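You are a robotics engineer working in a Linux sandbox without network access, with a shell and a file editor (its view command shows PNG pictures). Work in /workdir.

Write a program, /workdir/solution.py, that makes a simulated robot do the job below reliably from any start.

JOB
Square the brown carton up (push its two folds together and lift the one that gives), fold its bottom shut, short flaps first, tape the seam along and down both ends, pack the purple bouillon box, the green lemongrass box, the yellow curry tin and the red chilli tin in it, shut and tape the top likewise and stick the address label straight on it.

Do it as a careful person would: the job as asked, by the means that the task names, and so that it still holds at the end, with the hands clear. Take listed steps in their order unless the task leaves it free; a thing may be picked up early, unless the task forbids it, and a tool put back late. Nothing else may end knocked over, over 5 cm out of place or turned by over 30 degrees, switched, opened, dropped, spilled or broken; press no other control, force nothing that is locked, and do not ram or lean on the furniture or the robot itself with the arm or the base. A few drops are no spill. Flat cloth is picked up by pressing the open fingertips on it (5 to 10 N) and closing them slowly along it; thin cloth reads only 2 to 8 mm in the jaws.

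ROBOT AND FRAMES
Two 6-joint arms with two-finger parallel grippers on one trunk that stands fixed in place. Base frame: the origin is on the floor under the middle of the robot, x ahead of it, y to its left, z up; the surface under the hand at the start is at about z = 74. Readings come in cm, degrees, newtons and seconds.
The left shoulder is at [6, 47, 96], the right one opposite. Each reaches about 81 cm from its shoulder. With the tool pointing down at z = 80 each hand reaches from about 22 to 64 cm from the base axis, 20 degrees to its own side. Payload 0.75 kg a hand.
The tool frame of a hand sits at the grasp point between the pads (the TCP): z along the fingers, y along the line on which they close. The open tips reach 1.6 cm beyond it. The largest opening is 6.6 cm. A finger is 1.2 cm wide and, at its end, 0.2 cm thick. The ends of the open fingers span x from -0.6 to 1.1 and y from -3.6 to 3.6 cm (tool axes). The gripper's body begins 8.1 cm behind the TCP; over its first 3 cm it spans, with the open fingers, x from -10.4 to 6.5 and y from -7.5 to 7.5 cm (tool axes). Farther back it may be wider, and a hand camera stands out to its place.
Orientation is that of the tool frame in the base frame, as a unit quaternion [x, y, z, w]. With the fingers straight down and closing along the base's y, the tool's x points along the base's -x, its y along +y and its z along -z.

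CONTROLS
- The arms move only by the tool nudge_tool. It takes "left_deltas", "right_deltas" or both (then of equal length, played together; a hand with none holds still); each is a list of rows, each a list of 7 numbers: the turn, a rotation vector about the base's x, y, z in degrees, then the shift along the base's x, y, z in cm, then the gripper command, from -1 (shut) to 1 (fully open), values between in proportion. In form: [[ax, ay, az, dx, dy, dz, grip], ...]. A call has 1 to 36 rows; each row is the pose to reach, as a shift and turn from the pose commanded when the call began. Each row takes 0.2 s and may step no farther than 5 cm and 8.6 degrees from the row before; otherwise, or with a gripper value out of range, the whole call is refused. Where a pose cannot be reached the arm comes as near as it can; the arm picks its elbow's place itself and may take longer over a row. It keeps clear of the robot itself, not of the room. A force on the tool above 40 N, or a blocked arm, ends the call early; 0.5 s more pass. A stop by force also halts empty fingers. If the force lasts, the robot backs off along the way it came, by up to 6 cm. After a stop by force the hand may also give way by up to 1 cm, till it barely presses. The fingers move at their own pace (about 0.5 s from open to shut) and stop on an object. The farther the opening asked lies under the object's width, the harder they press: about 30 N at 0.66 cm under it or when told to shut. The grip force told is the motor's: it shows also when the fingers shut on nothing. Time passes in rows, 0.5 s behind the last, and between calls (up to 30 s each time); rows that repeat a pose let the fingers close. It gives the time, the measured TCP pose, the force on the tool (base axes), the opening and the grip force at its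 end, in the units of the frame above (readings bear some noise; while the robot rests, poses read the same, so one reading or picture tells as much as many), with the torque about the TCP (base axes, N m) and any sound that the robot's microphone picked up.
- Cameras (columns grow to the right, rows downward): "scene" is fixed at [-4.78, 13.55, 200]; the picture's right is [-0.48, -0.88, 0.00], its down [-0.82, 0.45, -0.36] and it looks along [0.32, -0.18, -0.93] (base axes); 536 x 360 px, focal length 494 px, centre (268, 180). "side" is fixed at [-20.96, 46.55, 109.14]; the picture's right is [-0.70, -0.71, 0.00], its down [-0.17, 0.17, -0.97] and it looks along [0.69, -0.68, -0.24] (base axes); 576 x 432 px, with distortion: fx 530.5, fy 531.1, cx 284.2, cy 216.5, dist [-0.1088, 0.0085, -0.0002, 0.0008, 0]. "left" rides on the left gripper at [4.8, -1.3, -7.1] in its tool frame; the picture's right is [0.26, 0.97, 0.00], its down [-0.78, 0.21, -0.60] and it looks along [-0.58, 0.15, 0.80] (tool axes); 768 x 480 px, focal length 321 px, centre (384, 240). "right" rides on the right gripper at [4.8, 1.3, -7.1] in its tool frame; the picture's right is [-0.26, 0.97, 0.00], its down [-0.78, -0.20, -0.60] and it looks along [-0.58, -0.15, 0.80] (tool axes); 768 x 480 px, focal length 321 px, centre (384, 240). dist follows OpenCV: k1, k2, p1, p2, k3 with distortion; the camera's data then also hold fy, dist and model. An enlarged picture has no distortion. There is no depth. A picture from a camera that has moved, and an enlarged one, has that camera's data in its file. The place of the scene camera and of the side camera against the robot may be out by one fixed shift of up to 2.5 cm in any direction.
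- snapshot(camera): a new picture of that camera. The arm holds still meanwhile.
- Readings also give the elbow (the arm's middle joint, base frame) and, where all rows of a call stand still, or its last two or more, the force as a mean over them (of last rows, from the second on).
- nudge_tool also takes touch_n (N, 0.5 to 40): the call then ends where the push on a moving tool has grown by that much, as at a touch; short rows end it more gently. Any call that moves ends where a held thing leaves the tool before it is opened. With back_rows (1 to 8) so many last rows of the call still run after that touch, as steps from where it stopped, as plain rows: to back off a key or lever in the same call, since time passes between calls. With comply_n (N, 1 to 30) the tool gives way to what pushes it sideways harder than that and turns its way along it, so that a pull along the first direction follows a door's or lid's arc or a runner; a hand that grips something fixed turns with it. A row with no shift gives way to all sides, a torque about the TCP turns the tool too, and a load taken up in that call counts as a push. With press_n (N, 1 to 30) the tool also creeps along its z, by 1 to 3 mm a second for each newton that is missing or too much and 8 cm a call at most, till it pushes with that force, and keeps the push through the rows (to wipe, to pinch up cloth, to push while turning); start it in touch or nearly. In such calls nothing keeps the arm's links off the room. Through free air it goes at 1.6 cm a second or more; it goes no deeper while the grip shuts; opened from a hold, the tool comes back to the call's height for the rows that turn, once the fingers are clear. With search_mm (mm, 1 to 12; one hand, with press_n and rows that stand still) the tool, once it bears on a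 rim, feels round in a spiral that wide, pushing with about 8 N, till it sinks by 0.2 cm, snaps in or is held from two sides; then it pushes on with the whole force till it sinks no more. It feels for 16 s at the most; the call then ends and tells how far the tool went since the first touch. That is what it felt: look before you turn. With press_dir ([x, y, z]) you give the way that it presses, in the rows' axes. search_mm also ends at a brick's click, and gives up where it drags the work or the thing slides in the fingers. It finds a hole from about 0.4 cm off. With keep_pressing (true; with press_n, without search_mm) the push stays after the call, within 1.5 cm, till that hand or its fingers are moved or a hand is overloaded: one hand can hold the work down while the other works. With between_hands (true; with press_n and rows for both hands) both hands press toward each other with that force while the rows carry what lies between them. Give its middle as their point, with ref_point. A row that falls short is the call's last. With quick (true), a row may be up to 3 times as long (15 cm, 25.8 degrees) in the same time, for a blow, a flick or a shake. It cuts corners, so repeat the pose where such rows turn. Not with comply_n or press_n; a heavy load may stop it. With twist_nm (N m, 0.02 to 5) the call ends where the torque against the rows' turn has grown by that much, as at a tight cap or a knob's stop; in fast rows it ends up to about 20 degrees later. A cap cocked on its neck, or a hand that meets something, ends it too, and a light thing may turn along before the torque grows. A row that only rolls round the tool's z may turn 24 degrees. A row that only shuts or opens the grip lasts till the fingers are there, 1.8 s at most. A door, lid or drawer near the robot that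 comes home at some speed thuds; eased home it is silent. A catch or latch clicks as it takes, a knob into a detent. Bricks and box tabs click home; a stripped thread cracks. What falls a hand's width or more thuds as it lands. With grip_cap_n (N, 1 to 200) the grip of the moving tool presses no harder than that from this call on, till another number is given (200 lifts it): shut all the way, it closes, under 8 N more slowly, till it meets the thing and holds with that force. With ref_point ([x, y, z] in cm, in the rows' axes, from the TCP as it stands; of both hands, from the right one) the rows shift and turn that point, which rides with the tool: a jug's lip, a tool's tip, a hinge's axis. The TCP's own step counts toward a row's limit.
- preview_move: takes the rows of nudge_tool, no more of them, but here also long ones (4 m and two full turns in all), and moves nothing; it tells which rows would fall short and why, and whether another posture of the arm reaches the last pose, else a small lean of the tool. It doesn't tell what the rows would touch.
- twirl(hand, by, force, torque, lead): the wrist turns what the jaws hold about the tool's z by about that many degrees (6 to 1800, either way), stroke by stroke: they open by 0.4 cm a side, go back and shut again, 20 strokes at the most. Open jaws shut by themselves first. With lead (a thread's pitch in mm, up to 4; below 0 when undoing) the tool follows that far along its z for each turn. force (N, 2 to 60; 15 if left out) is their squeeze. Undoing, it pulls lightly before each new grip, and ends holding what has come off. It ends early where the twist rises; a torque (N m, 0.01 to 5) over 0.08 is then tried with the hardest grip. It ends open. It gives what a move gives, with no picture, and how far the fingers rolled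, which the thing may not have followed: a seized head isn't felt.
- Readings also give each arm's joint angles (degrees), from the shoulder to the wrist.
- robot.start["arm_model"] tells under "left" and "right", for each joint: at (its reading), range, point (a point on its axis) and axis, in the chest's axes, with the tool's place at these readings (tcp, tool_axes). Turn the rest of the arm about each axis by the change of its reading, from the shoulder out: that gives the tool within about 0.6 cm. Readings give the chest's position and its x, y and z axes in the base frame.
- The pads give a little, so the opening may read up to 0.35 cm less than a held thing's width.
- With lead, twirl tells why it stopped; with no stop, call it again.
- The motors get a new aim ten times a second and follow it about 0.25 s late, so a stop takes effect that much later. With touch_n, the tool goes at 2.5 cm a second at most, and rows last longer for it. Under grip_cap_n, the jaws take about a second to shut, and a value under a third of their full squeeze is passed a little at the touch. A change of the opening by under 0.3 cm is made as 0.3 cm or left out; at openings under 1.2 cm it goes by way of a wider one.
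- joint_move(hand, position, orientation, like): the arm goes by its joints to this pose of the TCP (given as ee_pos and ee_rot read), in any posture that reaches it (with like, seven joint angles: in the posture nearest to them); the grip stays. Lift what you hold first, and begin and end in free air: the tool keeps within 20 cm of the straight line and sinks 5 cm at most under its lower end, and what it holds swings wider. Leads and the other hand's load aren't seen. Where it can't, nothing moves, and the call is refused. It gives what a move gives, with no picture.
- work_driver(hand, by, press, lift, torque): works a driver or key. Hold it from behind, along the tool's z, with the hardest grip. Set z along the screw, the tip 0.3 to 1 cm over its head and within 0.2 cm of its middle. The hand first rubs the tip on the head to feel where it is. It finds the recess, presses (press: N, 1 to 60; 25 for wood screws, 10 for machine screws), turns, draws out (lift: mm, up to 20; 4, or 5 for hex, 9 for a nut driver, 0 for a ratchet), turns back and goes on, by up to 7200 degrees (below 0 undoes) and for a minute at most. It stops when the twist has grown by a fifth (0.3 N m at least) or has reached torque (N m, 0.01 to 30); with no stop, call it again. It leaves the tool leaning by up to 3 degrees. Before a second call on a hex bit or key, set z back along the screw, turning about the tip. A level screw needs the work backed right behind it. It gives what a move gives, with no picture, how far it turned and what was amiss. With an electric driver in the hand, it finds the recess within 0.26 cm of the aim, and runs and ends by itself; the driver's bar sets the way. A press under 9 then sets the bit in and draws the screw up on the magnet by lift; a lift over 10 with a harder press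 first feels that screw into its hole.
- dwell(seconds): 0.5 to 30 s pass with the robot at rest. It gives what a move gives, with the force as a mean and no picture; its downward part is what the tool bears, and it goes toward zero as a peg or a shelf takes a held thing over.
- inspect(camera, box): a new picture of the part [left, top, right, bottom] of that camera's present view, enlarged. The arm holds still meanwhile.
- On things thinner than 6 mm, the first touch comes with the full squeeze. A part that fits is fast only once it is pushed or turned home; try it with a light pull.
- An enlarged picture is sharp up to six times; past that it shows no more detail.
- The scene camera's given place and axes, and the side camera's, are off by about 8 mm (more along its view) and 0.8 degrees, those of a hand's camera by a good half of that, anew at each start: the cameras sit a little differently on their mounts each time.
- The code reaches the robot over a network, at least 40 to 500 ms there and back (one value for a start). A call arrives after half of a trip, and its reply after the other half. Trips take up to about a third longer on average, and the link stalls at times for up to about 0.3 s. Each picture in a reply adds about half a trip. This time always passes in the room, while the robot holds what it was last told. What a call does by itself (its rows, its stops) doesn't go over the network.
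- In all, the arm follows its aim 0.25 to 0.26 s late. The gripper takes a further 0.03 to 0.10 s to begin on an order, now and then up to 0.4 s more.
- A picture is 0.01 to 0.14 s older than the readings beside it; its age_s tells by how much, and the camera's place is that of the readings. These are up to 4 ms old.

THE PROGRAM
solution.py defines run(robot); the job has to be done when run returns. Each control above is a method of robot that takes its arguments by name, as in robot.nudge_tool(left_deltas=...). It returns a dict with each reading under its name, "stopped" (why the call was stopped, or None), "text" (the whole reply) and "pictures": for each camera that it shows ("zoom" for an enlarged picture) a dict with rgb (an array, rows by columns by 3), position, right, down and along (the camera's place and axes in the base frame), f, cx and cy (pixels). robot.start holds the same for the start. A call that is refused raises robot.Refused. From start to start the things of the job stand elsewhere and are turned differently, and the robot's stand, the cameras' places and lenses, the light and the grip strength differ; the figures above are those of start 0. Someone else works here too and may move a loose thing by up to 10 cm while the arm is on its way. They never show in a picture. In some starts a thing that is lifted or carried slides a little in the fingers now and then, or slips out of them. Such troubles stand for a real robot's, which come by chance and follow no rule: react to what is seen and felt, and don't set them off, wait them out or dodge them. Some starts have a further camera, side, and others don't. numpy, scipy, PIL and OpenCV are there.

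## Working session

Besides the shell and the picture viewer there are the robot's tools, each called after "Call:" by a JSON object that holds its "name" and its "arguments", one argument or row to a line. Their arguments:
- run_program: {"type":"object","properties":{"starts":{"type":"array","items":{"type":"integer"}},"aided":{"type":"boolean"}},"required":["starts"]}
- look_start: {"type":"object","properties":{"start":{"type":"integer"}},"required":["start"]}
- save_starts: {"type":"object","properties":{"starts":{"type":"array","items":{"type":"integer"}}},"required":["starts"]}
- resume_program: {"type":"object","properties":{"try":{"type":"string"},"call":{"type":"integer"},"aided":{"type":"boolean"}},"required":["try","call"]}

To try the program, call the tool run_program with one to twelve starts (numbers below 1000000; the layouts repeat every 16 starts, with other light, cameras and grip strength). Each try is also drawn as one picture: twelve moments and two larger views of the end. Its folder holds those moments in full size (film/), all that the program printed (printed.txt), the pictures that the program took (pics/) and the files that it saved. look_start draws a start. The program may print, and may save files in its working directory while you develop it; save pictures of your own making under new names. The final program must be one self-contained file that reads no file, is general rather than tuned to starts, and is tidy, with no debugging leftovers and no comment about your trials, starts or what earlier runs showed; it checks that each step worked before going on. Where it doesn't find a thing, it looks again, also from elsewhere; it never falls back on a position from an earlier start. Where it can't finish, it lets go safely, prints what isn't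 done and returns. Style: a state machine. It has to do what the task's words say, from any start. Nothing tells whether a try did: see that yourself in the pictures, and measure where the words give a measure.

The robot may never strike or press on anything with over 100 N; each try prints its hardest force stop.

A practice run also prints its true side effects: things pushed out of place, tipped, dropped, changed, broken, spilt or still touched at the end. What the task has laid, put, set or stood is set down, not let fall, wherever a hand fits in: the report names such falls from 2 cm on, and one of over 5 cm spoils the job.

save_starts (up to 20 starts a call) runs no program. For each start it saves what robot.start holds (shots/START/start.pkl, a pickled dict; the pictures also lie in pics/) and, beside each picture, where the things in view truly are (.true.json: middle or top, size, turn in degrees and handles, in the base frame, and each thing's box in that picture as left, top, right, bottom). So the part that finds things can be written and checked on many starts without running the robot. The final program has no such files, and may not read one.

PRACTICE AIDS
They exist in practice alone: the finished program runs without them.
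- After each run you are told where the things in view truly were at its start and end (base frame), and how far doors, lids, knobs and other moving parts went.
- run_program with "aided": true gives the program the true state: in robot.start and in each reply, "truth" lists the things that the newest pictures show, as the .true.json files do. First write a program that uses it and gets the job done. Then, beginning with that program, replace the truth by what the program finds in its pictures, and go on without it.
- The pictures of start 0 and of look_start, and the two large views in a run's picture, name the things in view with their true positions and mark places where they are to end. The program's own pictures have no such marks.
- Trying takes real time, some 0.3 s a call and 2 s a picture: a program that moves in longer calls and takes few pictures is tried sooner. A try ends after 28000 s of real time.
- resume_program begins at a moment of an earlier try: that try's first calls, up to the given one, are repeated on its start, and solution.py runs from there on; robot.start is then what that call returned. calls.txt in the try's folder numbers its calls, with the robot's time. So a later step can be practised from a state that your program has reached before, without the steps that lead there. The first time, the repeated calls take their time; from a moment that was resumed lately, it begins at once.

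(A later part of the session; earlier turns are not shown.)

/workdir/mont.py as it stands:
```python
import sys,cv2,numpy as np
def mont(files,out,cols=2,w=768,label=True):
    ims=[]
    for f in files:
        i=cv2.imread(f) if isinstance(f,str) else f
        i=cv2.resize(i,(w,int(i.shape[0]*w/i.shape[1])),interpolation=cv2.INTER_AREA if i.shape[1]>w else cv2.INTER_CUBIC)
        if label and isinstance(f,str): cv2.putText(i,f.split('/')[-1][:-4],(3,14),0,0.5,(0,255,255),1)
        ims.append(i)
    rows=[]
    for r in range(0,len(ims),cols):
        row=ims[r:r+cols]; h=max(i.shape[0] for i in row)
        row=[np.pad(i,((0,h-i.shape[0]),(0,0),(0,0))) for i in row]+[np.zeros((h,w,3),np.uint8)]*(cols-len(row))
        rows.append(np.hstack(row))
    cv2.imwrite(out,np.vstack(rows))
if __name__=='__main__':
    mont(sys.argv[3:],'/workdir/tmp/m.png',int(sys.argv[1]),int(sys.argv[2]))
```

View /workdir/tmp/m.png

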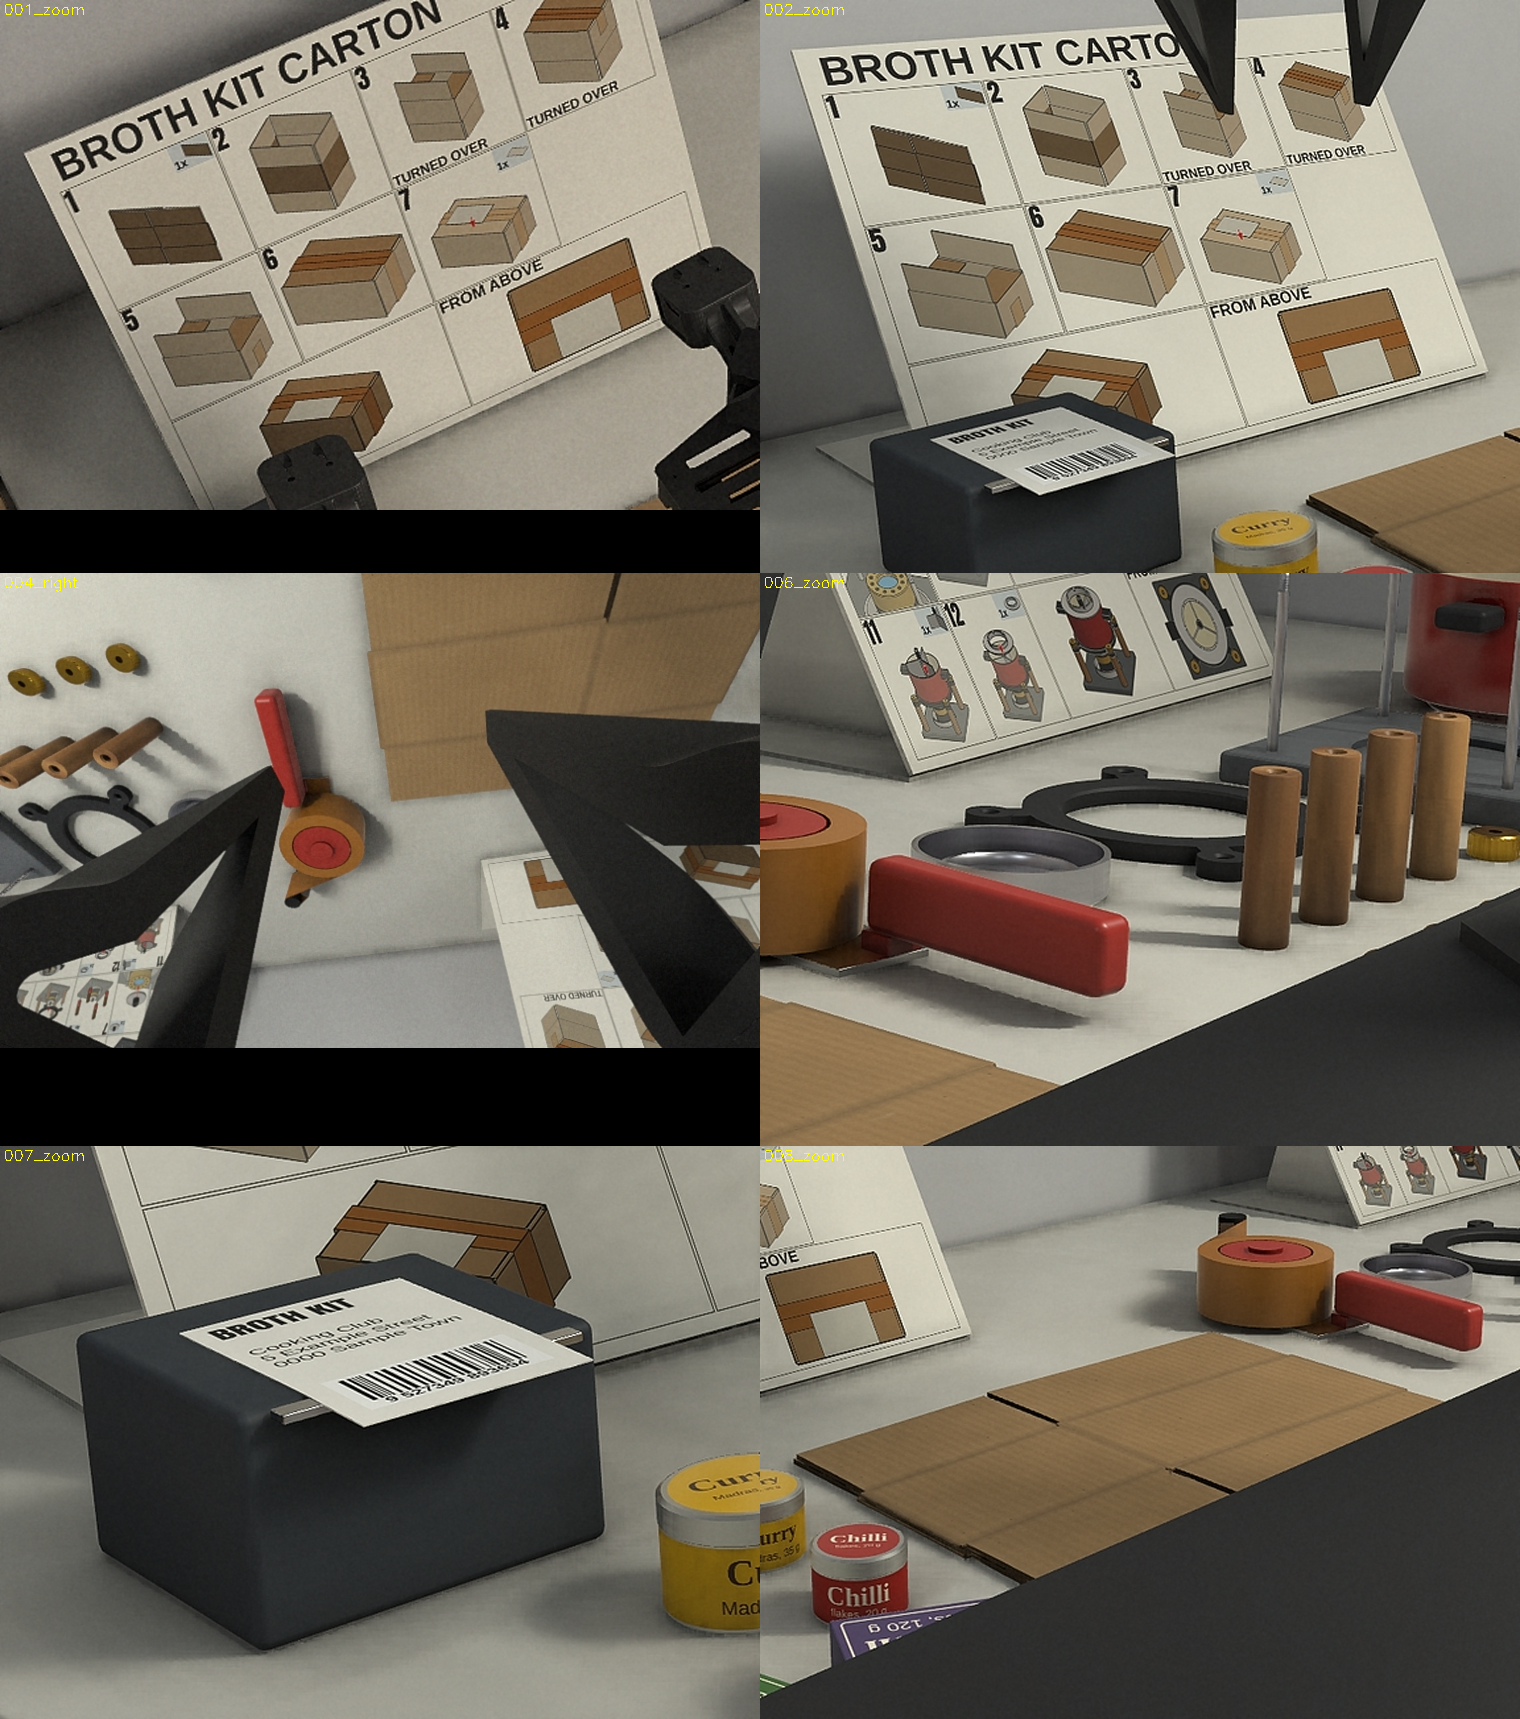

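```bash
cd /workdir
cat > base.py <<'E'
import numpy as np, cv2, time
from scipy.spatial.transform import Rotation as Rot
np.set_printoptions(precision=2, suppress=True, linewidth=160)
X, Y, Z = np.eye(3)
SIDES = ('left', 'right')
def V(*a): return np.array(a, float)
def unit(v):
    v = np.asarray(v, float); return v / max(np.linalg.norm(v), 1e-9)
def turn(axis, deg): return Rot.from_rotvec(unit(axis) * np.radians(deg)).as_matrix()
def rotvec(R): return np.degrees(Rot.from_matrix(R).as_rotvec())
def from_rotvec(v): return Rot.from_rotvec(np.radians(v)).as_matrix()
def pose(R=None, p=(0, 0, 0)):
    T = np.eye(4); T[:3, 3] = p
    if R is not None: T[:3, :3] = R
    return T
def inv(T): return pose(T[:3, :3].T, -T[:3, :3].T @ T[:3, 3])
def at(T, p): return np.asarray(p, float) @ T[:3, :3].T + T[:3, 3]
def shifted(T, d):
    T = T.copy(); T[:3, 3] += d; return T
def about(point, axis, deg):
    R = turn(axis, deg); return pose(R, np.asarray(point) - R @ point)
def aim(z, y=None, x=None):
    z = unit(z)
    if y is None: y = np.cross(z, x)
    y = unit(y - z * (np.asarray(y) @ z))
    return np.column_stack([np.cross(y, z), y, z])
def heading(deg): return V(np.cos(np.radians(deg)), np.sin(np.radians(deg)), 0)
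def blend(A, B, t):
    return pose(from_rotvec(rotvec(B[:3, :3] @ A[:3, :3].T) * t) @ A[:3, :3], A[:3, 3] + (B[:3, 3] - A[:3, 3]) * t)
def gap(A, B): return np.linalg.norm(A[:3, 3] - B[:3, 3]), np.linalg.norm(rotvec(B[:3, :3] @ A[:3, :3].T))

LIM = np.array([[-175, 175], [-104, 70], [2, 178], [-175, 175], [-105, 126], [-175, 175]], float)
L1, L2, L3, OFF = np.hypot(6, 30), 30.0, 20.0, np.degrees(np.arctan2(6, 30))
R0 = np.column_stack([Z, -Y, X])
def sgn(side): return 1.0 if side == 'left' else -1.0
def shoulder(side): return V(6, 47 * sgn(side), 96)
def fk(side, q, links=False):
    s = sgn(side)
    R = turn(Z, -s * q[0]) @ turn(Y, q[1])
    e = shoulder(side) + R @ V(6, 0, 30)
    R = R @ turn(Y, q[2] - 90)
    w = e + R @ V(30, 0, 0)
    R = R @ turn(X, -s * q[3]) @ turn(Y, q[4]) @ turn(X, -s * q[5])
    T = pose(R @ R0, w + R @ V(20, 0, 0))
    return (T, e, w) if links else T
def ik(side, T):
    """all postures (elbow up)"""
    s = sgn(side)
    w = T[:3, 3] - L3 * T[:3, 2] - shoulder(side)
    d = np.linalg.norm(w)
    if d > L1 + L2 - 0.05: return []
    q0 = -s * np.degrees(np.arctan2(w[1], w[0]))
    a = np.degrees(np.arccos(np.clip((L1 ** 2 + d * d - L2 ** 2) / (2 * L1 * d), -1, 1)))
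    b = np.degrees(np.arccos(np.clip((L1 ** 2 + L2 ** 2 - d * d) / (2 * L1 * L2), -1, 1)))
    q1 = np.degrees(np.arctan2(np.hypot(w[0], w[1]), w[2])) - a - OFF
    q2 = 180 - b + OFF
    R = (turn(Z, -s * q0) @ turn(Y, q1 + q2 - 90)).T @ T[:3, :3] @ R0.T
    out = []
    for f in (1, -1):
        q4 = f * np.degrees(np.arccos(np.clip(R[0, 0], -1, 1)))
        q3 = np.degrees(np.arctan2(f * R[1, 0], -f * R[2, 0]))
        q5 = np.degrees(np.arctan2(f * R[0, 1], f * R[0, 2]))
        out.append(V(q0, q1, q2, -s * q3, q4, -s * q5))
    return out
def margin(q): return min((q - LIM[:, 0]).min(), (LIM[:, 1] - q).min())

class Hands:
    def __init__(self, robot):
        self.robot = robot
        self.take(robot.start)
        self.cmd = {s: self.tcp(s) for s in SIDES}
        self.grip = {s: (-1.0 if self.r[s + '_grip_force'] > 3 else self.r[s + '_grip_width'] / 3.3 - 1) for s in SIDES}
        self.grip = {s: (1.0 if g > 0.97 else g) for s, g in self.grip.items()}
        self.n = 0
    def take(self, r):
        if 'left_ee_pos' in r: self.r = r
        if 'truth' in r: self.truth = {t['name']: t for t in r['truth']}
        return r
    def tcp(self, s): return pose(Rot.from_quat(self.r[s + '_ee_rot']).as_matrix(), self.r[s + '_ee_pos'])
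    def q(self, s): return np.delete(np.array(self.r[s + '_joint angles'], float), 2)
    def force(self, s): return np.array(self.r[s + '_wrist_force'], float)
    def width(self, s): return self.r[s + '_grip_width']
    def call(self, name, **k):
        self.n += 1
        return self.take(getattr(self.robot, name)(**k))
    def play(self, paths, grips=None, **opt):
        """paths: side -> list of poses (one per row)"""
        n = max(len(p) for p in paths.values())
        for k in range(0, n, 36):
            args = {}
            for s, p in paths.items():
                p = (list(p) + [p[-1]] * n)[k:min(n, k + 36)]
                g = (grips or {}).get(s, self.grip[s])
                g = [g] * n if np.isscalar(g) else (list(g) + [g[-1]] * n)
                C = self.cmd[s]
                args[s + '_deltas'] = [[*map(float, rotvec(T[:3, :3] @ C[:3, :3].T)), *map(float, T[:3, 3] - C[:3, 3]), float(g[k + i])] for i, T in enumerate(p)]
                self.cmd[s], self.grip[s] = p[-1].copy(), g[k + len(p) - 1]
            r = self.call('nudge_tool', **args, **opt)
            if r['stopped'] or 'short' in r['text']:
                print('  !', self.n, r['stopped'], [l for l in r['text'].split('\n') if 'short' in l])
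                for s in paths: self.cmd[s] = self.tcp(s)
                return r
        return r
    def move(self, left=None, right=None, cm=3.0, deg=7.0, gl=None, gr=None, hold=0, **opt):
        """waypoints per hand (equal count), straight between them"""
        goals = {s: (g if isinstance(g, list) else [g]) for s, g in (('left', left), ('right', right)) if g is not None}
        grips = {s: g for s, g in (('left', gl), ('right', gr)) if g is not None}
        for s in grips: goals.setdefault(s, [self.cmd[s]])
        m = max(len(g) for g in goals.values())
        goals = {s: g + [g[-1]] * (m - len(g)) for s, g in goals.items()}
        paths = {s: [] for s in goals}; last = {s: self.cmd[s] for s in goals}
        for i in range(m):
            n = max(1, *[int(np.ceil(max(np.array(gap(last[s], goals[s][i])) / (cm, deg)) - 1e-6)) for s in goals])
            for s in goals:
                paths[s] += [blend(last[s], goals[s][i], (k + 1) / n) for k in range(n)]
                last[s] = goals[s][i]
        for s in goals: paths[s] += [last[s]] * hold
        return self.play(paths, grips, **opt)
    def swing(self, s, T, q=None):
        if q is None:
            c = [q for q in ik(s, T) if margin(q) > 0]
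            q = min(c, key=lambda q: np.abs(q - self.q(s)).sum()) if c else None
        k = {} if q is None else dict(like=[float(v) for v in np.insert(q, 2, 0)])
        r = self.call('joint_move', hand=s, position=[float(v) for v in T[:3, 3]], orientation=[float(v) for v in Rot.from_matrix(T[:3, :3]).as_quat()], **k)
        self.cmd[s] = self.tcp(s) if r['stopped'] else T.copy()
        if r['stopped']: print('  ! swing', self.n, r['stopped'])
        return r
    def snap(self, cam): return self.call('snapshot', camera=cam)['pictures'][cam]
    def zoom(self, cam, box): return self.call('inspect', camera=cam, box=[int(v) for v in box])['pictures']['zoom']
    def show(self, tag=''):
        print(f"[{self.n}] {tag} t={self.r['time_s']}")
        for s in SIDES:
            T = self.tcp(s)
            print('   ', s[0], 'p', T[:3, 3], 'err', T[:3, 3] - self.cmd[s][:3, 3], rotvec(T[:3, :3] @ self.cmd[s][:3, :3].T).round(1), 'F', self.force(s), 'w', self.width(s), 'q', self.q(s).round(0))
def project(pic, P):
    d = np.asarray(P, float) - pic['position']
    z = d @ np.asarray(pic['along']); x = d @ np.asarray(pic['right']) / z; y = d @ np.asarray(pic['down']) / z
    if 'dist' in pic:
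        k1, k2, p1, p2, k3 = pic['dist']; r2 = x * x + y * y; g = 1 + k1 * r2 + k2 * r2 ** 2 + k3 * r2 ** 3
        x, y = x * g + 2 * p1 * x * y + p2 * (r2 + 2 * x * x), y * g + p1 * (r2 + 2 * y * y) + 2 * p2 * x * y
    return np.stack([pic['cx'] + pic['f'] * x, pic['cy'] + pic.get('fy', pic['f']) * y], -1)
def ray(pic, uv):
    uv = np.asarray(uv, float)
    return np.asarray(pic['along']) + ((uv[..., :1] - pic['cx']) * np.asarray(pic['right']) + (uv[..., 1:] - pic['cy']) * np.asarray(pic['down'])) / pic['f']
def on_level(pic, uv, z):
    d = ray(pic, uv); return pic['position'] + d * ((z - pic['position'][2]) / d[..., 2:])
def zoom_at(H, cam, P, size):
    pic = H.robot.start['pictures'][cam] if cam in H.robot.start.get('pictures', {}) else H.__dict__.setdefault('_' + cam, None) or H.snap(cam)
    H.__dict__['_' + cam] = pic
    h, w = pic['rgb'].shape[:2]
    c = project(pic, P); r = min(w / 2, pic['f'] * size / 2 / np.linalg.norm(np.asarray(P) - pic['position'])); ry = r * h / w
    c = np.clip(c, [r, ry], [w - r, h - ry])
    return H.zoom(cam, [c[0] - r, c[1] - ry, c[0] + r, c[1] + ry])
def look_pose(side, eye, target, up=Z):
    """tool pose whose camera sits at eye and looks at target; tool x leans toward up"""
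    s = sgn(side)
    al = unit(V(-0.58, 0.15 * s, 0.80)); c = V(4.8, -1.3 * s, -7.1)
    R = aim(np.asarray(target) - eye, x=up) @ aim(al, x=X).T
    return pose(R, eye - R @ c)
E
python3 - <<'E'
import pickle
from base import *
for i in (0,3,7):
    s=pickle.load(open(f'/workdir/shots/{i}/start.pkl','rb'))
    for side in SIDES:
        q=np.delete(np.array(s[side+'_joint angles']),2)
        T=pose(Rot.from_quat(s[side+'_ee_rot']).as_matrix(), s[side+'_ee_pos'])
        print(side,gap(fk(side,q),T),q,ik(side,T)[0], s['arm_model'][side]['axis'][4])
E
```

```text
left (np.float64(0.038178541112378374), np.float64(179.95695040510188)) [54.7 29.8 53.2  0.  97.9 54.4] [  54.75   29.72   53.31   -0.09   97.89 -125.61] [-0.5738, 0.81, -0.121]
right (np.float64(0.07578762264447177), np.float64(179.914270116799)) [41.8 12.5 88.   0.  80.3 41.6] [  41.83   12.36   88.2    -0.05   80.24 -138.28] [0.7327, 0.6553, -0.1837]
left (np.float64(0.06022137829437952), np.float64(179.96580904161402)) [31.5 12.9 80.8  0.1 87.3 31.3] [  31.55   12.83   80.78    0.03   87.31 -148.69] [-0.8505, 0.522, 0.0644]
right (np.float64(0.05589748335003449), np.float64(179.94415779150017)) [60.3 13.3 72.   0.  95.5 59.9] [  60.23   13.22   72.13    0.05   95.48 -120.1 ] [0.4943, 0.8655, 0.0809]
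left (np.float64(0.08732319992981752), np.float64(179.9432197124673)) [54.8 29.5 61.9  0.  89.6 54.4] [  54.77   29.4    62.     -0.06   89.68 -125.57] [-0.5769, 0.8165, 0.0248]
right (np.float64(0.07194378225731189), np.float64(179.97144198052897)) [50.9 10.7 78.1  0.  92.1 50.7] [  50.95   10.53   78.24   -0.08   92.05 -129.29] [0.6303, 0.7761, 0.0212]
```

```bash
cd /workdir; sed -i 's/R0 = np.column_stack(\[Z, -Y, X\])/R0 = np.column_stack([-Z, Y, X])/' base.py
cat > solution.py <<'E'
import sys; sys.path.insert(0,'/workdir')
from base import *
def run(robot):
    H=Hands(robot)
    G=V(50,-53.5,77)
    H.move(left=shifted(H.cmd['left'],V(-5,20,5)), right=shifted(H.cmd['right'],V(0,-10,8)))
    for eye,tg,up in [(V(46,-48,108),G,-X),(V(50,-28,92),G,-Z),(V(28,-44,94),G,-Z),(V(46,-72,100),G,-Z),(V(58,-42,100),V(58,-55,77),-X)]:
        T=look_pose('right',eye,tg,up)
        print(T[:3,3],[ (q.round(0),margin(q)) for q in ik('right',T)])
        try:
            H.swing('right',T)
        except robot.Refused as e: print(e); continue
        H.show()
        p=H.snap('right')
        c=project(p,tg)
        H.zoom('right',[c[0]-190,c[1]-119,c[0]+190,c[1]+119])
    zoom_at(H,'scene',G,45)
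E
python3 - <<'E'
import pickle
from base import *
for i in (0,):
    s=pickle.load(open(f'/workdir/shots/{i}/start.pkl','rb'))
    for side in SIDES:
        q=np.delete(np.array(s[side+'_joint angles']),2)
        T=pose(Rot.from_quat(s[side+'_ee_rot']).as_matrix(), s[side+'_ee_pos'])
        print(side,gap(fk(side,q),T),q,ik(side,T)[0], s['arm_model'][side]['axis'][4])
G=V(50,-53.5,77)
for eye,tg,up in [(V(46,-48,108),G,-X),(V(50,-28,92),G,-Z),(V(28,-44,94),G,-Z),(V(46,-72,100),G,-Z),(V(58,-42,100),V(58,-55,77),-X)]:
        T=look_pose('right',eye,tg,up)
        print(T[:3,3],T[:3,2],[ (q.round(0),margin(q).round(0)) for q in ik('right',T)])
E
```

```text
left (np.float64(0.038178541112378374), np.float64(0.10354341587181214)) [54.7 29.8 53.2  0.  97.9 54.4] [54.75 29.72 53.31 -0.09 97.89 54.39] [-0.5738, 0.81, -0.121]
right (np.float64(0.07578762264447177), np.float64(0.0977211642460895)) [41.8 12.5 88.   0.  80.3 41.6] [41.83 12.36 88.2  -0.05 80.24 41.72] [0.7327, 0.6553, -0.1837]
[ 46.81 -49.48  99.5 ] [-0.46  0.03 -0.88] [(array([ -4.,  30.,  63.,   0., 114.,   2.]), np.float64(12.0)), (array([  -4.,   30.,   63., -180., -114., -178.]), np.float64(-9.0))]
[ 50.03 -35.33  87.37] [ 0.18 -0.4  -0.9 ] [(array([ 26.,  27.,  93., -29.,  64., 128.]), np.float64(43.0)), (array([ 26.,  27.,  93., 151., -64., -52.]), np.float64(24.0))]
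[ 34.35 -46.71  88.76] [ 0.37  0.04 -0.93] [(array([ -1., -15., 145.,   6.,  29.,  15.]), np.float64(33.0)), (array([  -1.,  -15.,  145., -174.,  -29., -165.]), np.float64(1.0))]
[ 47.09 -66.82  93.13] [-0.17  0.11 -0.98] [(array([ -26.,   30.,   72.,    1.,   89., -105.]), np.float64(37.0)), (array([ -26.,   30.,   72., -179.,  -89.,   75.]), np.float64(-4.0))]
[ 57.72 -46.24  92.44] [-0.57 -0.23 -0.79] []
```

Call:
{"name": "run_program", "arguments": {
  "starts": [0],
  "aided": true
}}

```text
start 0: the program ran to its end; ended at 11 s after 15 calls; force stops 0; side effects: none; picture: runs/003_start0/film.png
truly, at the start (base frame, cm): brown carton middle [40.5, -16.9, 74.2], turned -94.0 degrees; purple bouillon box middle [26.2, 4.3, 75.6], turned 63.0 degrees; brown carton inside top [36.1, -16.6, 81.8], turned -94.0 degrees; green lemongrass box middle [30.8, 15.3, 75.7], turned -166.0 degrees; yellow curry tin middle [44.7, 1.9, 75.9], turned -104.0 degrees; red chilli tin middle [35.7, 1.9, 75.8], turned -130.0 degrees; address label middle [54.2, 8.5, 81.5], turned -88.0 degrees; brown carton left wall middle [40.8, -13.4, 74.8], turned to 2.0 degrees (shut 90.0, open 0.0); brown carton left bottom flap middle [32.4, -12.8, 74.8], turned to 0.0 degrees (shut 90.0, open 0.0); brown carton front bottom flap middle [31.7, -16.2, 74.2], turned to 0.0 degrees (shut 90.0, open 0.0); brown carton back wall middle [39.4, -31.9, 75.1], turned to 178.0 degrees (shut 90.0, open 0.0); brown carton back bottom flap middle [30.5, -31.2, 75.1], turned to 0.0 degrees (shut 90.0, open 0.0); brown carton left top flap middle [49.3, -14.1, 74.8], turned to 0.0 degrees (shut 90.0, open 0.0); brown carton front top flap middle [49.4, -17.6, 74.2], turned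 to 0.0 degrees (shut 90.0, open 0.0); brown carton back top flap middle [48.2, -32.6, 75.1], turned to 0.0 degrees (shut 90.0, open 0.0); label feeder middle [56.8, 8.5, 77.7], turned -88.0 degrees
truly, at the end (base frame, cm): brown carton middle [40.5, -16.9, 74.2], turned -94.0 degrees; purple bouillon box middle [26.2, 4.3, 75.6], turned 63.0 degrees; brown carton inside top [36.1, -16.6, 81.8], turned -94.0 degrees; green lemongrass box middle [30.8, 15.3, 75.7], turned -166.0 degrees; yellow curry tin middle [44.7, 1.9, 75.9], turned -104.0 degrees; red chilli tin middle [35.7, 1.9, 75.8], turned -130.0 degrees; address label middle [54.2, 8.5, 81.5], turned -88.0 degrees; wooden leg middle [36.1, -68.2, 78.0], turned -90.0 degrees; steel drip dish middle [49.6, -68.5, 75.0], turned -90.0 degrees; wooden leg middle [36.1, -73.8, 78.0], turned -90.0 degrees; red tape gun middle [50.0, -53.5, 76.9], turned -9.0 degrees; wooden leg middle [36.1, -79.4, 78.0], turned -90.0 degrees; thumb nut middle [29.1, -66.3, 74.6], turned -90.0 degrees; black support ring middle [50.1, -84.5, 74.5], turned -90.0 degrees; thumb nut middle [29.1, -71.9, 74.6], turned -90.0 degrees; wooden leg middle [36.1, -85.0, 78.0], turned -90.0 degrees
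truly, parts that move: brown carton left wall turns from 90 (shut) to 0 (open) degrees: 2 at the start, 2 to 2 on the way, 2 at the end; brown carton left bottom flap turns from 90 (shut) to 0 (open) degrees: 0 at the start, 0 to 0 on the way, 0 at the end; brown carton front bottom flap turns from 90 (shut) to 0 (open) degrees: 0 at the start, 0 to 0 on the way, 0 at the end; brown carton back wall turns from 90 (shut) to 0 (open) degrees: 178 at the start, 178 to 178 on the way, 178 at the end; brown carton back bottom flap turns from 90 (shut) to 0 (open) degrees: 0 at the start, 0 to 0 on the way, 0 at the end; brown carton left top flap turns from 90 (shut) to 0 (open) degrees: 0 at the start, 0 to 0 on the way, 0 at the end; brown carton front top flap turns from 90 (shut) to 0 (open) degrees: 0 at the start, 0 to 0 on the way, 0 at the end; brown carton back top flap turns from 90 (shut) to 0 (open) degrees: 0 at the start, 0 to 0 on the way, 0 at the end
[ 46.81 -49.48  99.5 ] [(array([ -4.,  30.,  63.,   0., 114.,   2.]), np.float64(11.540193683398456)), (array([  -4.,   30.,   63., -180., -114., -178.]), np.float64(-9.459806316601544))]
[2]  t=3.6
    l p [ 29.89  26.45 107.99] err [ 0.27 -0.11  0.27] [-0.1  0.3  0. ] F [ 4.5 -4.4  1.9] w 6.59 q [41. -8. 95.  0. 94. 40.]
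    r p [ 46.62 -49.55  98.99] err [-0.19 -0.07 -0.51] [-0.1  0.6 -0.3] F [-9.9  1.2 -2.6] w 6.59 q [ -4.  30.  64.   0. 114.   2.]
[ 50.03 -35.33  87.37] [(array([ 26.,  27.,  93., -29.,  64., 128.]), np.float64(43.37917509479654)), (array([ 26.,  27.,  93., 151., -64., -52.]), np.float64(24.31212208713012))]
[5]  t=6.1
    l p [ 29.85  26.49 107.98] err [ 0.23 -0.07  0.26] [-0.1  0.3  0. ] F [ 4.3 -3.3  1.2] w 6.59 q [41. -8. 95.  0. 94. 40.]
    r p [ 49.62 -35.5   85.91] err [-0.41 -0.17 -1.46] [-0.7  2.1 -0.1] F [ 8.5  3.7 -2.5] w 6.59 q [ 26.  29.  93. -29.  64. 127.]
[ 34.35 -46.71  88.76] [(array([ -1., -15., 145.,   6.,  29.,  15.]), np.float64(32.99842172550555)), (array([  -1.,  -15.,  145., -174.,  -29., -165.]), np.float64(1.044733822055889))]
[8]  t=8.5
    l p [ 29.83  26.51 107.98] err [ 0.21 -0.05  0.26] [-0.1  0.3  0. ] F [ 3.7 -4.   1.1] w 6.59 q [41. -8. 95.  0. 94. 40.]
    r p [ 34.13 -46.59  88.3 ] err [-0.22  0.12 -0.46] [0.  1.4 0.3] F [ 5.2  0.8 -1.3] w 6.59 q [ -1. -14. 145.   6.  29.  15.]
[ 47.09 -66.82  93.13] [(array([ -26.,   30.,   72.,    1.,   89., -105.]), np.float64(36.756093817528026)), (array([ -26.,   30.,   72., -179.,  -89.,   75.]), np.float64(-3.7801027882956646))]
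[11]  t=10.9
    l p [ 29.81  26.52 107.98] err [ 0.19 -0.04  0.26] [-0.1  0.3  0. ] F [ 3.2 -3.3  1.2] w 6.59 q [41. -8. 95.  0. 94. 40.]
    r p [ 46.88 -66.59  92.48] err [-0.21  0.23 -0.65] [ 0.6  0.8 -0.1] F [-8.2  3.7 -1.4] w 6.59 q [ -26.   30.   73.    1.   89. -104.]
[ 57.72 -46.24  92.44] []
it found no way there; nothing moved
```

```bash
cd /workdir; ls runs/003_start0/pics/*zoom.png; python3 mont.py 2 760 runs/003_start0/pics/*zoom.png runs/003_start0/pics/003_right.png
```

```text
runs/003_start0/pics/004_zoom.png
runs/003_start0/pics/008_zoom.png
runs/003_start0/pics/011_zoom.png
runs/003_start0/pics/014_zoom.png
runs/003_start0/pics/017_zoom.png
```

View /workdir/tmp/m.png

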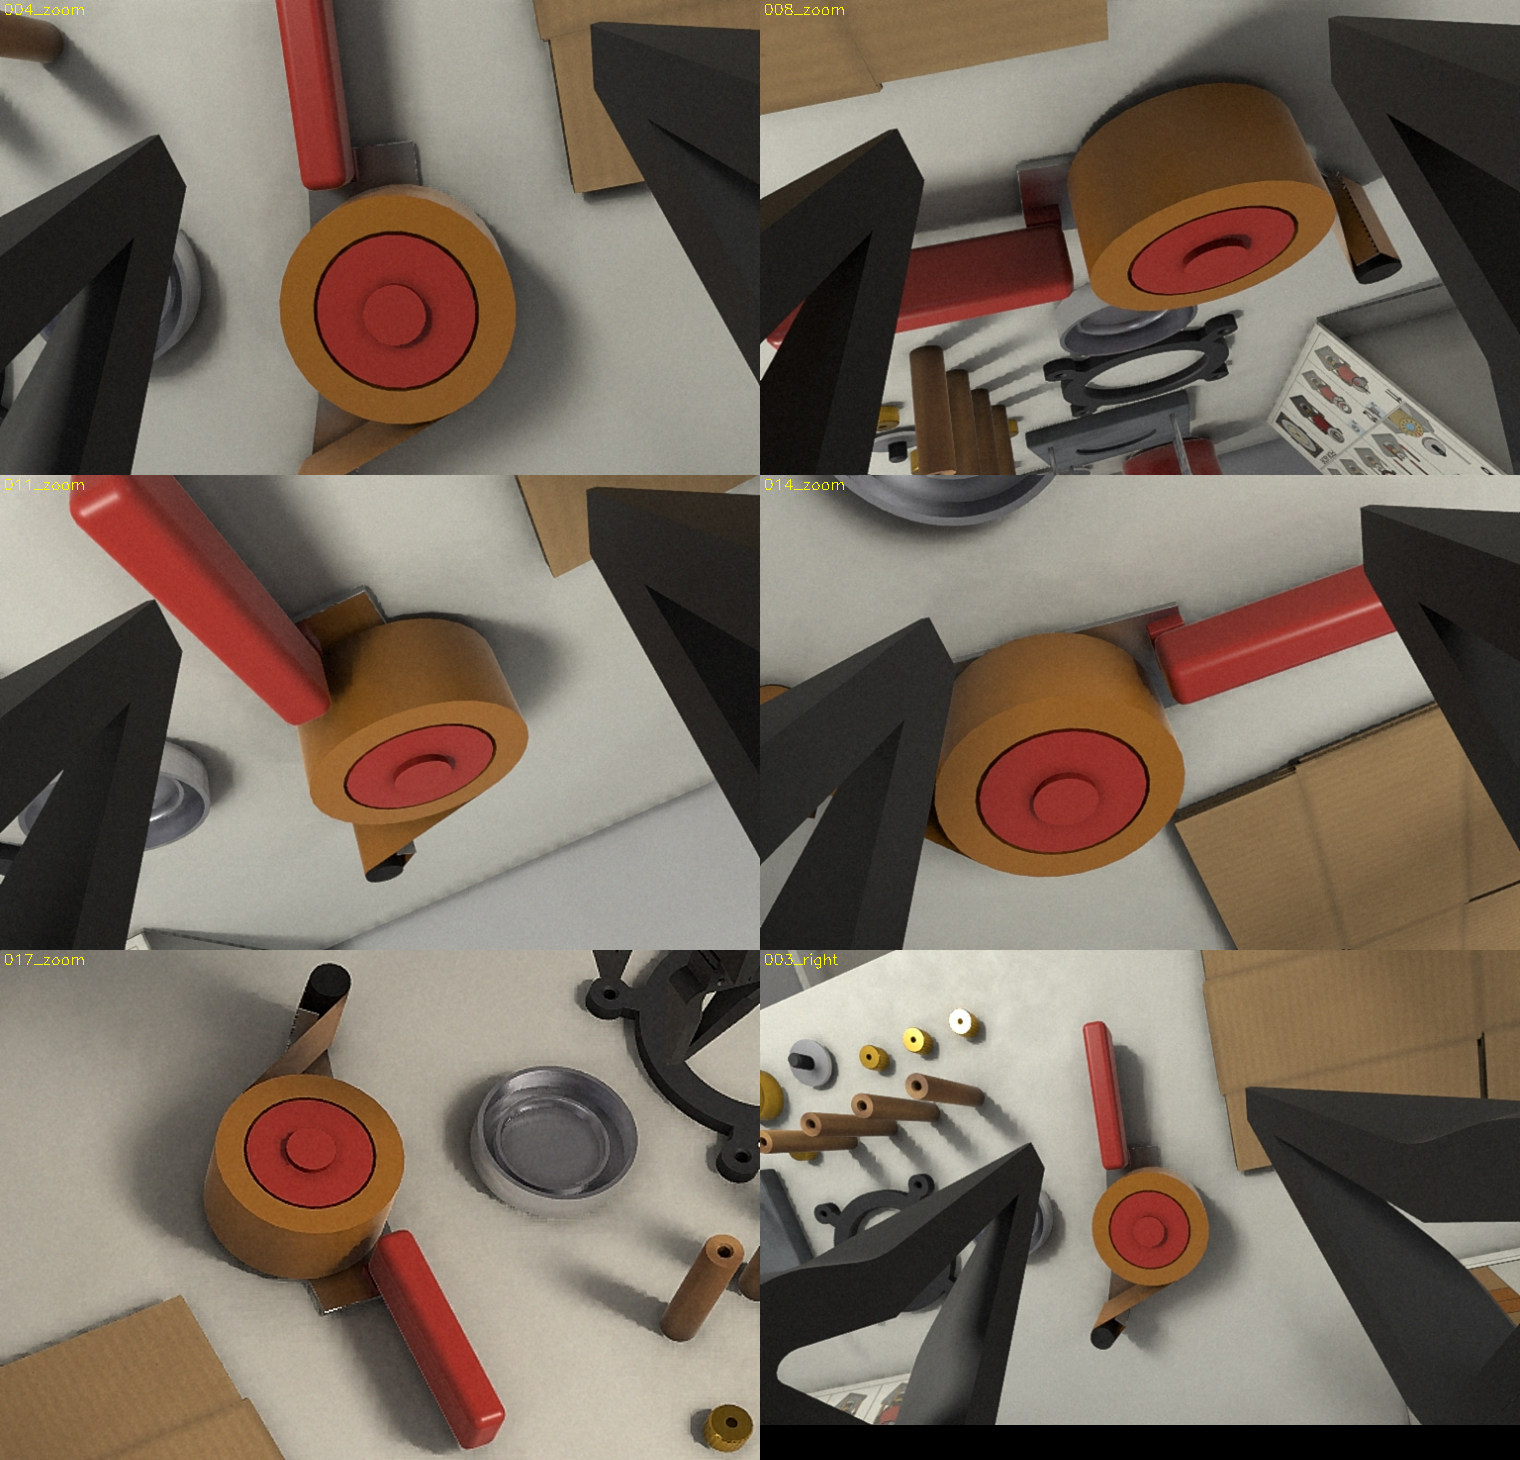

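```bash
cd /workdir; cat > solution.py <<'E'
import sys; sys.path.insert(0,'/workdir')
from base import *
def run(robot):
    H=Hands(robot)
    N=V(63.5,-58,77)
    H.move(left=shifted(H.cmd['left'],V(-5,20,5)), right=shifted(H.cmd['right'],V(0,-10,8)))
    for eye,tg,up in [(V(60,-56,96),N,-X),(V(61,-43,90),N,-Z),(V(58,-68,94),N,-Z)]:
        T=look_pose('right',eye,tg,up)
        print(T[:3,3],[ (q.round(0),margin(q)) for q in ik('right',T)])
        try:
            H.swing('right',T)
        except robot.Refused as e: print(e); continue
        p=H.snap('right')
        c=project(p,tg)
        H.zoom('right',[c[0]-110,c[1]-69,c[0]+110,c[1]+69])
    H.swing('right',pose(aim(-Z,Y),V(36,-35,100)))
    zoom_at(H,'scene',N,20)
    zoom_at(H,'side',N,20)
    zoom_at(H,'scene',V(50,-53.5,77),55)
E
python3 - <<'E'
from base import *
N=V(63.5,-58,77)
for eye,tg,up in [(V(60,-56,96),N,-X),(V(61,-43,90),N,-Z),(V(58,-68,94),N,-Z)]:
        T=look_pose('right',eye,tg,up)
        print(T[:3,3],T[:3,2],[ (q.round(0),margin(q).round(0)) for q in ik('right',T)])
E
```

```text
[ 61.29 -56.87  87.47] [-0.42  0.09 -0.9 ] []
[ 62.08 -49.31  84.16] [ 0.22 -0.2  -0.95] [(array([  2.,  41.,  72., -15.,  55.,  88.]), np.float64(29.0)), (array([  2.,  41.,  72., 165., -55., -92.]), np.float64(10.0))]
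[ 60.19 -63.96  86.65] [-0.17  0.06 -0.98] []
```

```bash
cd /workdir; sed -i 's/\[(V(60,-56,96),N,-X),(V(61,-43,90),N,-Z),(V(58,-68,94),N,-Z)\]/[(V(61,-55,97),N,-Y),(V(61,-43,90),N,-Z),(V(54,-67,94),N,-Z),(V(63,-58,98),N,X)]/' solution.py
python3 - <<'E'
from base import *
N=V(63.5,-58,77)
for eye,tg,up in [(V(61,-55,97),N,-Y),(V(61,-43,90),N,-Z),(V(54,-67,94),N,-Z),(V(63,-58,98),N,X)]:
        T=look_pose('right',eye,tg,up)
        print(T[:3,3],T[:3,2],[ (q.round(0),margin(q).round(0)) for q in ik('right',T)])
E
```

```text
[ 62.03 -56.55  88.53] [-0.1  -0.68 -0.73] [(array([  4.,  57.,  42., -42.,  92., -76.]), np.float64(13.0)), (array([  4.,  57.,  42., 138., -92., 104.]), np.float64(13.0))]
[ 62.08 -49.31  84.16] [ 0.22 -0.2  -0.95] [(array([  2.,  41.,  72., -15.,  55.,  88.]), np.float64(29.0)), (array([  2.,  41.,  72., 165., -55., -92.]), np.float64(10.0))]
[ 57.65 -63.5   86.96] [-0.1   0.16 -0.98] [(array([-20.,  52.,  44.,   7.,  93., -64.]), np.float64(18.0)), (array([ -20.,   52.,   44., -173.,  -93.,  116.]), np.float64(2.0))]
[ 63.49 -58.03  89.35] [ 0.59 -0.18 -0.79] [(array([  -9.,   29.,   89.,  -12.,   24., -176.]), np.float64(-1.0)), (array([ -9.,  29.,  89., 168., -24.,   4.]), np.float64(7.0))]
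```

Call:
{"name": "run_program", "arguments": {
  "starts": [0]
}}

```text
start 0: the program ran to its end; ended at 19 s after 17 calls; force stops 0; side effects: none; picture: runs/004_start0/film.png
truly, at the start (base frame, cm): brown carton middle [40.5, -16.9, 74.2], turned -94.0 degrees; purple bouillon box middle [26.2, 4.3, 75.6], turned 63.0 degrees; brown carton inside top [36.1, -16.6, 81.8], turned -94.0 degrees; green lemongrass box middle [30.8, 15.3, 75.7], turned -166.0 degrees; yellow curry tin middle [44.7, 1.9, 75.9], turned -104.0 degrees; red chilli tin middle [35.7, 1.9, 75.8], turned -130.0 degrees; address label middle [54.2, 8.5, 81.5], turned -88.0 degrees; brown carton left wall middle [40.8, -13.4, 74.8], turned to 2.0 degrees (shut 90.0, open 0.0); brown carton left bottom flap middle [32.4, -12.8, 74.8], turned to 0.0 degrees (shut 90.0, open 0.0); brown carton front bottom flap middle [31.7, -16.2, 74.2], turned to 0.0 degrees (shut 90.0, open 0.0); brown carton back wall middle [39.4, -31.9, 75.1], turned to 178.0 degrees (shut 90.0, open 0.0); brown carton back bottom flap middle [30.5, -31.2, 75.1], turned to 0.0 degrees (shut 90.0, open 0.0); brown carton left top flap middle [49.3, -14.1, 74.8], turned to 0.0 degrees (shut 90.0, open 0.0); brown carton front top flap middle [49.4, -17.6, 74.2], turned to 0.0 degrees (shut 90.0, open 0.0); brown carton back top flap middle [48.2, -32.6, 75.1], turned to 0.0 degrees (shut 90.0, open 0.0); label feeder middle [56.8, 8.5, 77.7], turned -88.0 degrees
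truly, at the end (base frame, cm): brown carton middle [40.5, -16.9, 74.2], turned -94.0 degrees; purple bouillon box middle [26.2, 4.3, 75.6], turned 63.0 degrees; brown carton inside top [36.1, -16.6, 81.8], turned -94.0 degrees; green lemongrass box middle [30.8, 15.3, 75.7], turned -166.0 degrees; yellow curry tin middle [44.7, 1.9, 75.9], turned -104.0 degrees; red chilli tin middle [35.7, 1.9, 75.8], turned -130.0 degrees; address label middle [54.2, 8.5, 81.5], turned -88.0 degrees; brown carton back wall middle [39.4, -31.9, 75.1], turned to 178.0 degrees (shut 90.0, open 0.0); brown carton back bottom flap middle [30.5, -31.2, 75.1], turned to 0.0 degrees (shut 90.0, open 0.0); brown carton back top flap middle [48.2, -32.6, 75.1], turned to 0.0 degrees (shut 90.0, open 0.0); blue toothpick holder middle [26.2, 28.5, 76.9], turned -90.0 degrees; brown carton front bottom flap middle [31.7, -16.2, 74.2], turned to 0.0 degrees (shut 90.0, open 0.0); black pepper shaker middle [33.4, 31.5, 76.8], turned -90.0 degrees; brown carton left wall middle [40.8, -13.4, 74.8], turned to 2.0 degrees (shut 90.0, open 0.0); brown carton left bottom flap middle [32.4, -12.8, 74.8], turned to 0.0 degrees (shut 90.0, open 0.0); brown carton front top flap middle [49.4, -17.6, 74.2], turned to 0.0 degrees (shut 90.0, open 0.0)
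truly, parts that move: brown carton left wall turns from 90 (shut) to 0 (open) degrees: 2 at the start, 2 to 2 on the way, 2 at the end; brown carton left bottom flap turns from 90 (shut) to 0 (open) degrees: 0 at the start, 0 to 0 on the way, 0 at the end; brown carton front bottom flap turns from 90 (shut) to 0 (open) degrees: 0 at the start, 0 to 0 on the way, 0 at the end; brown carton back wall turns from 90 (shut) to 0 (open) degrees: 178 at the start, 178 to 178 on the way, 178 at the end; brown carton back bottom flap turns from 90 (shut) to 0 (open) degrees: 0 at the start, 0 to 0 on the way, 0 at the end; brown carton left top flap turns from 90 (shut) to 0 (open) degrees: 0 at the start, 0 to 0 on the way, 0 at the end; brown carton front top flap turns from 90 (shut) to 0 (open) degrees: 0 at the start, 0 to 0 on the way, 0 at the end; brown carton back top flap turns from 90 (shut) to 0 (open) degrees: 0 at the start, 0 to 0 on the way, 0 at the end
[ 62.03 -56.55  88.53] [(array([  4.,  57.,  42., -42.,  92., -76.]), np.float64(13.183036029804768)), (array([  4.,  57.,  42., 138., -92., 104.]), np.float64(12.941552613507085))]
[ 62.08 -49.31  84.16] [(array([  2.,  41.,  72., -15.,  55.,  88.]), np.float64(29.462469964034796)), (array([  2.,  41.,  72., 165., -55., -92.]), np.float64(9.904258719289487))]
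[ 57.65 -63.5   86.96] [(array([-20.,  52.,  44.,   7.,  93., -64.]), np.float64(18.055261700985454)), (array([ -20.,   52.,   44., -173.,  -93.,  116.]), np.float64(1.5803487838354613))]
[ 63.49 -58.03  89.35] [(array([  -9.,   29.,   89.,  -12.,   24., -176.]), np.float64(-1.0478256779146307)), (array([ -9.,  29.,  89., 168., -24.,   4.]), np.float64(7.352874736797645))]
```

```bash
cd /workdir; python3 mont.py 3 520 runs/004_start0/pics/*zoom.png
```

```text
(no output)
```

View /workdir/tmp/m.png

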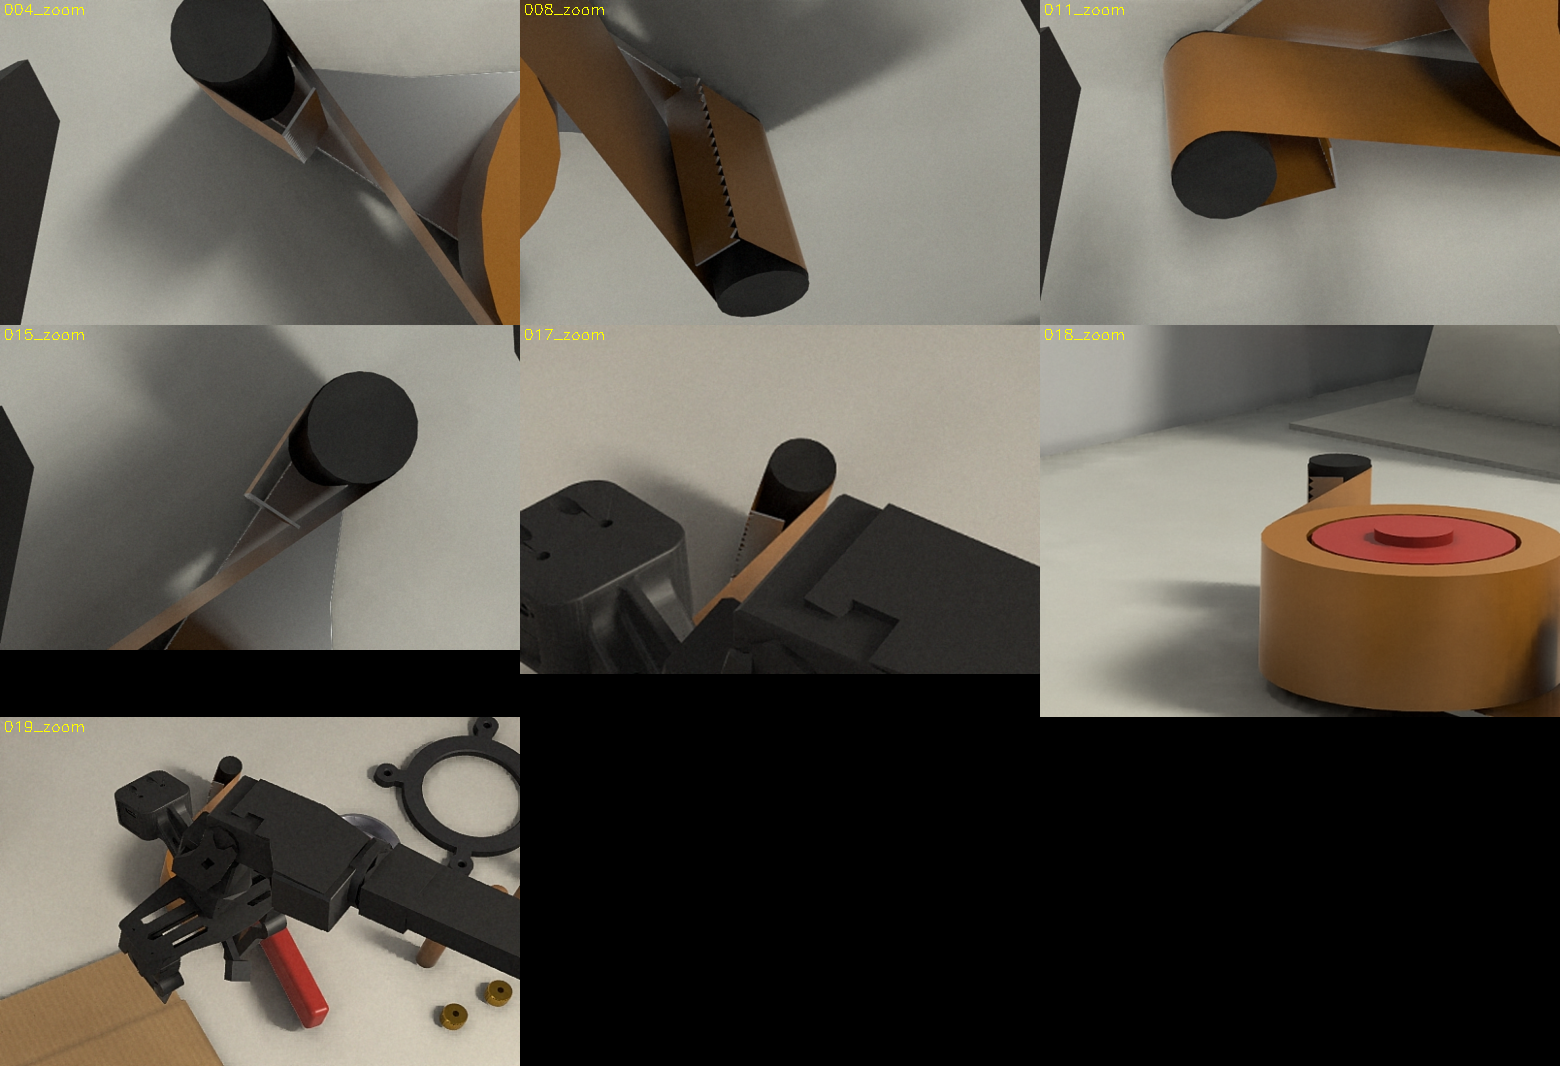

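```bash
cd /workdir
cat > solution.py <<'E'
import sys; sys.path.insert(0,'/workdir')
from base import *
def run(robot):
    H=Hands(robot)
    cam=robot.start['pictures']['side']
    P=V(28,8,104); d=P-cam['position']; d[2]=0; d=unit(d)
    H.move(right=shifted(H.cmd['right'],V(0,-20,8)))
    n=np.cross(Z,d)
    for y,g in ((n,1),(n,-1),(d,-1)):
        H.move(left=pose(aim(-Z,y),P),gl=g,hold=3)
        H.show()
        p=zoom_at(H,'side',P+Z*10,42)
        print(project(p,[P,P+Z*10,P+n*10]))
E
```

```text
(no output)
```

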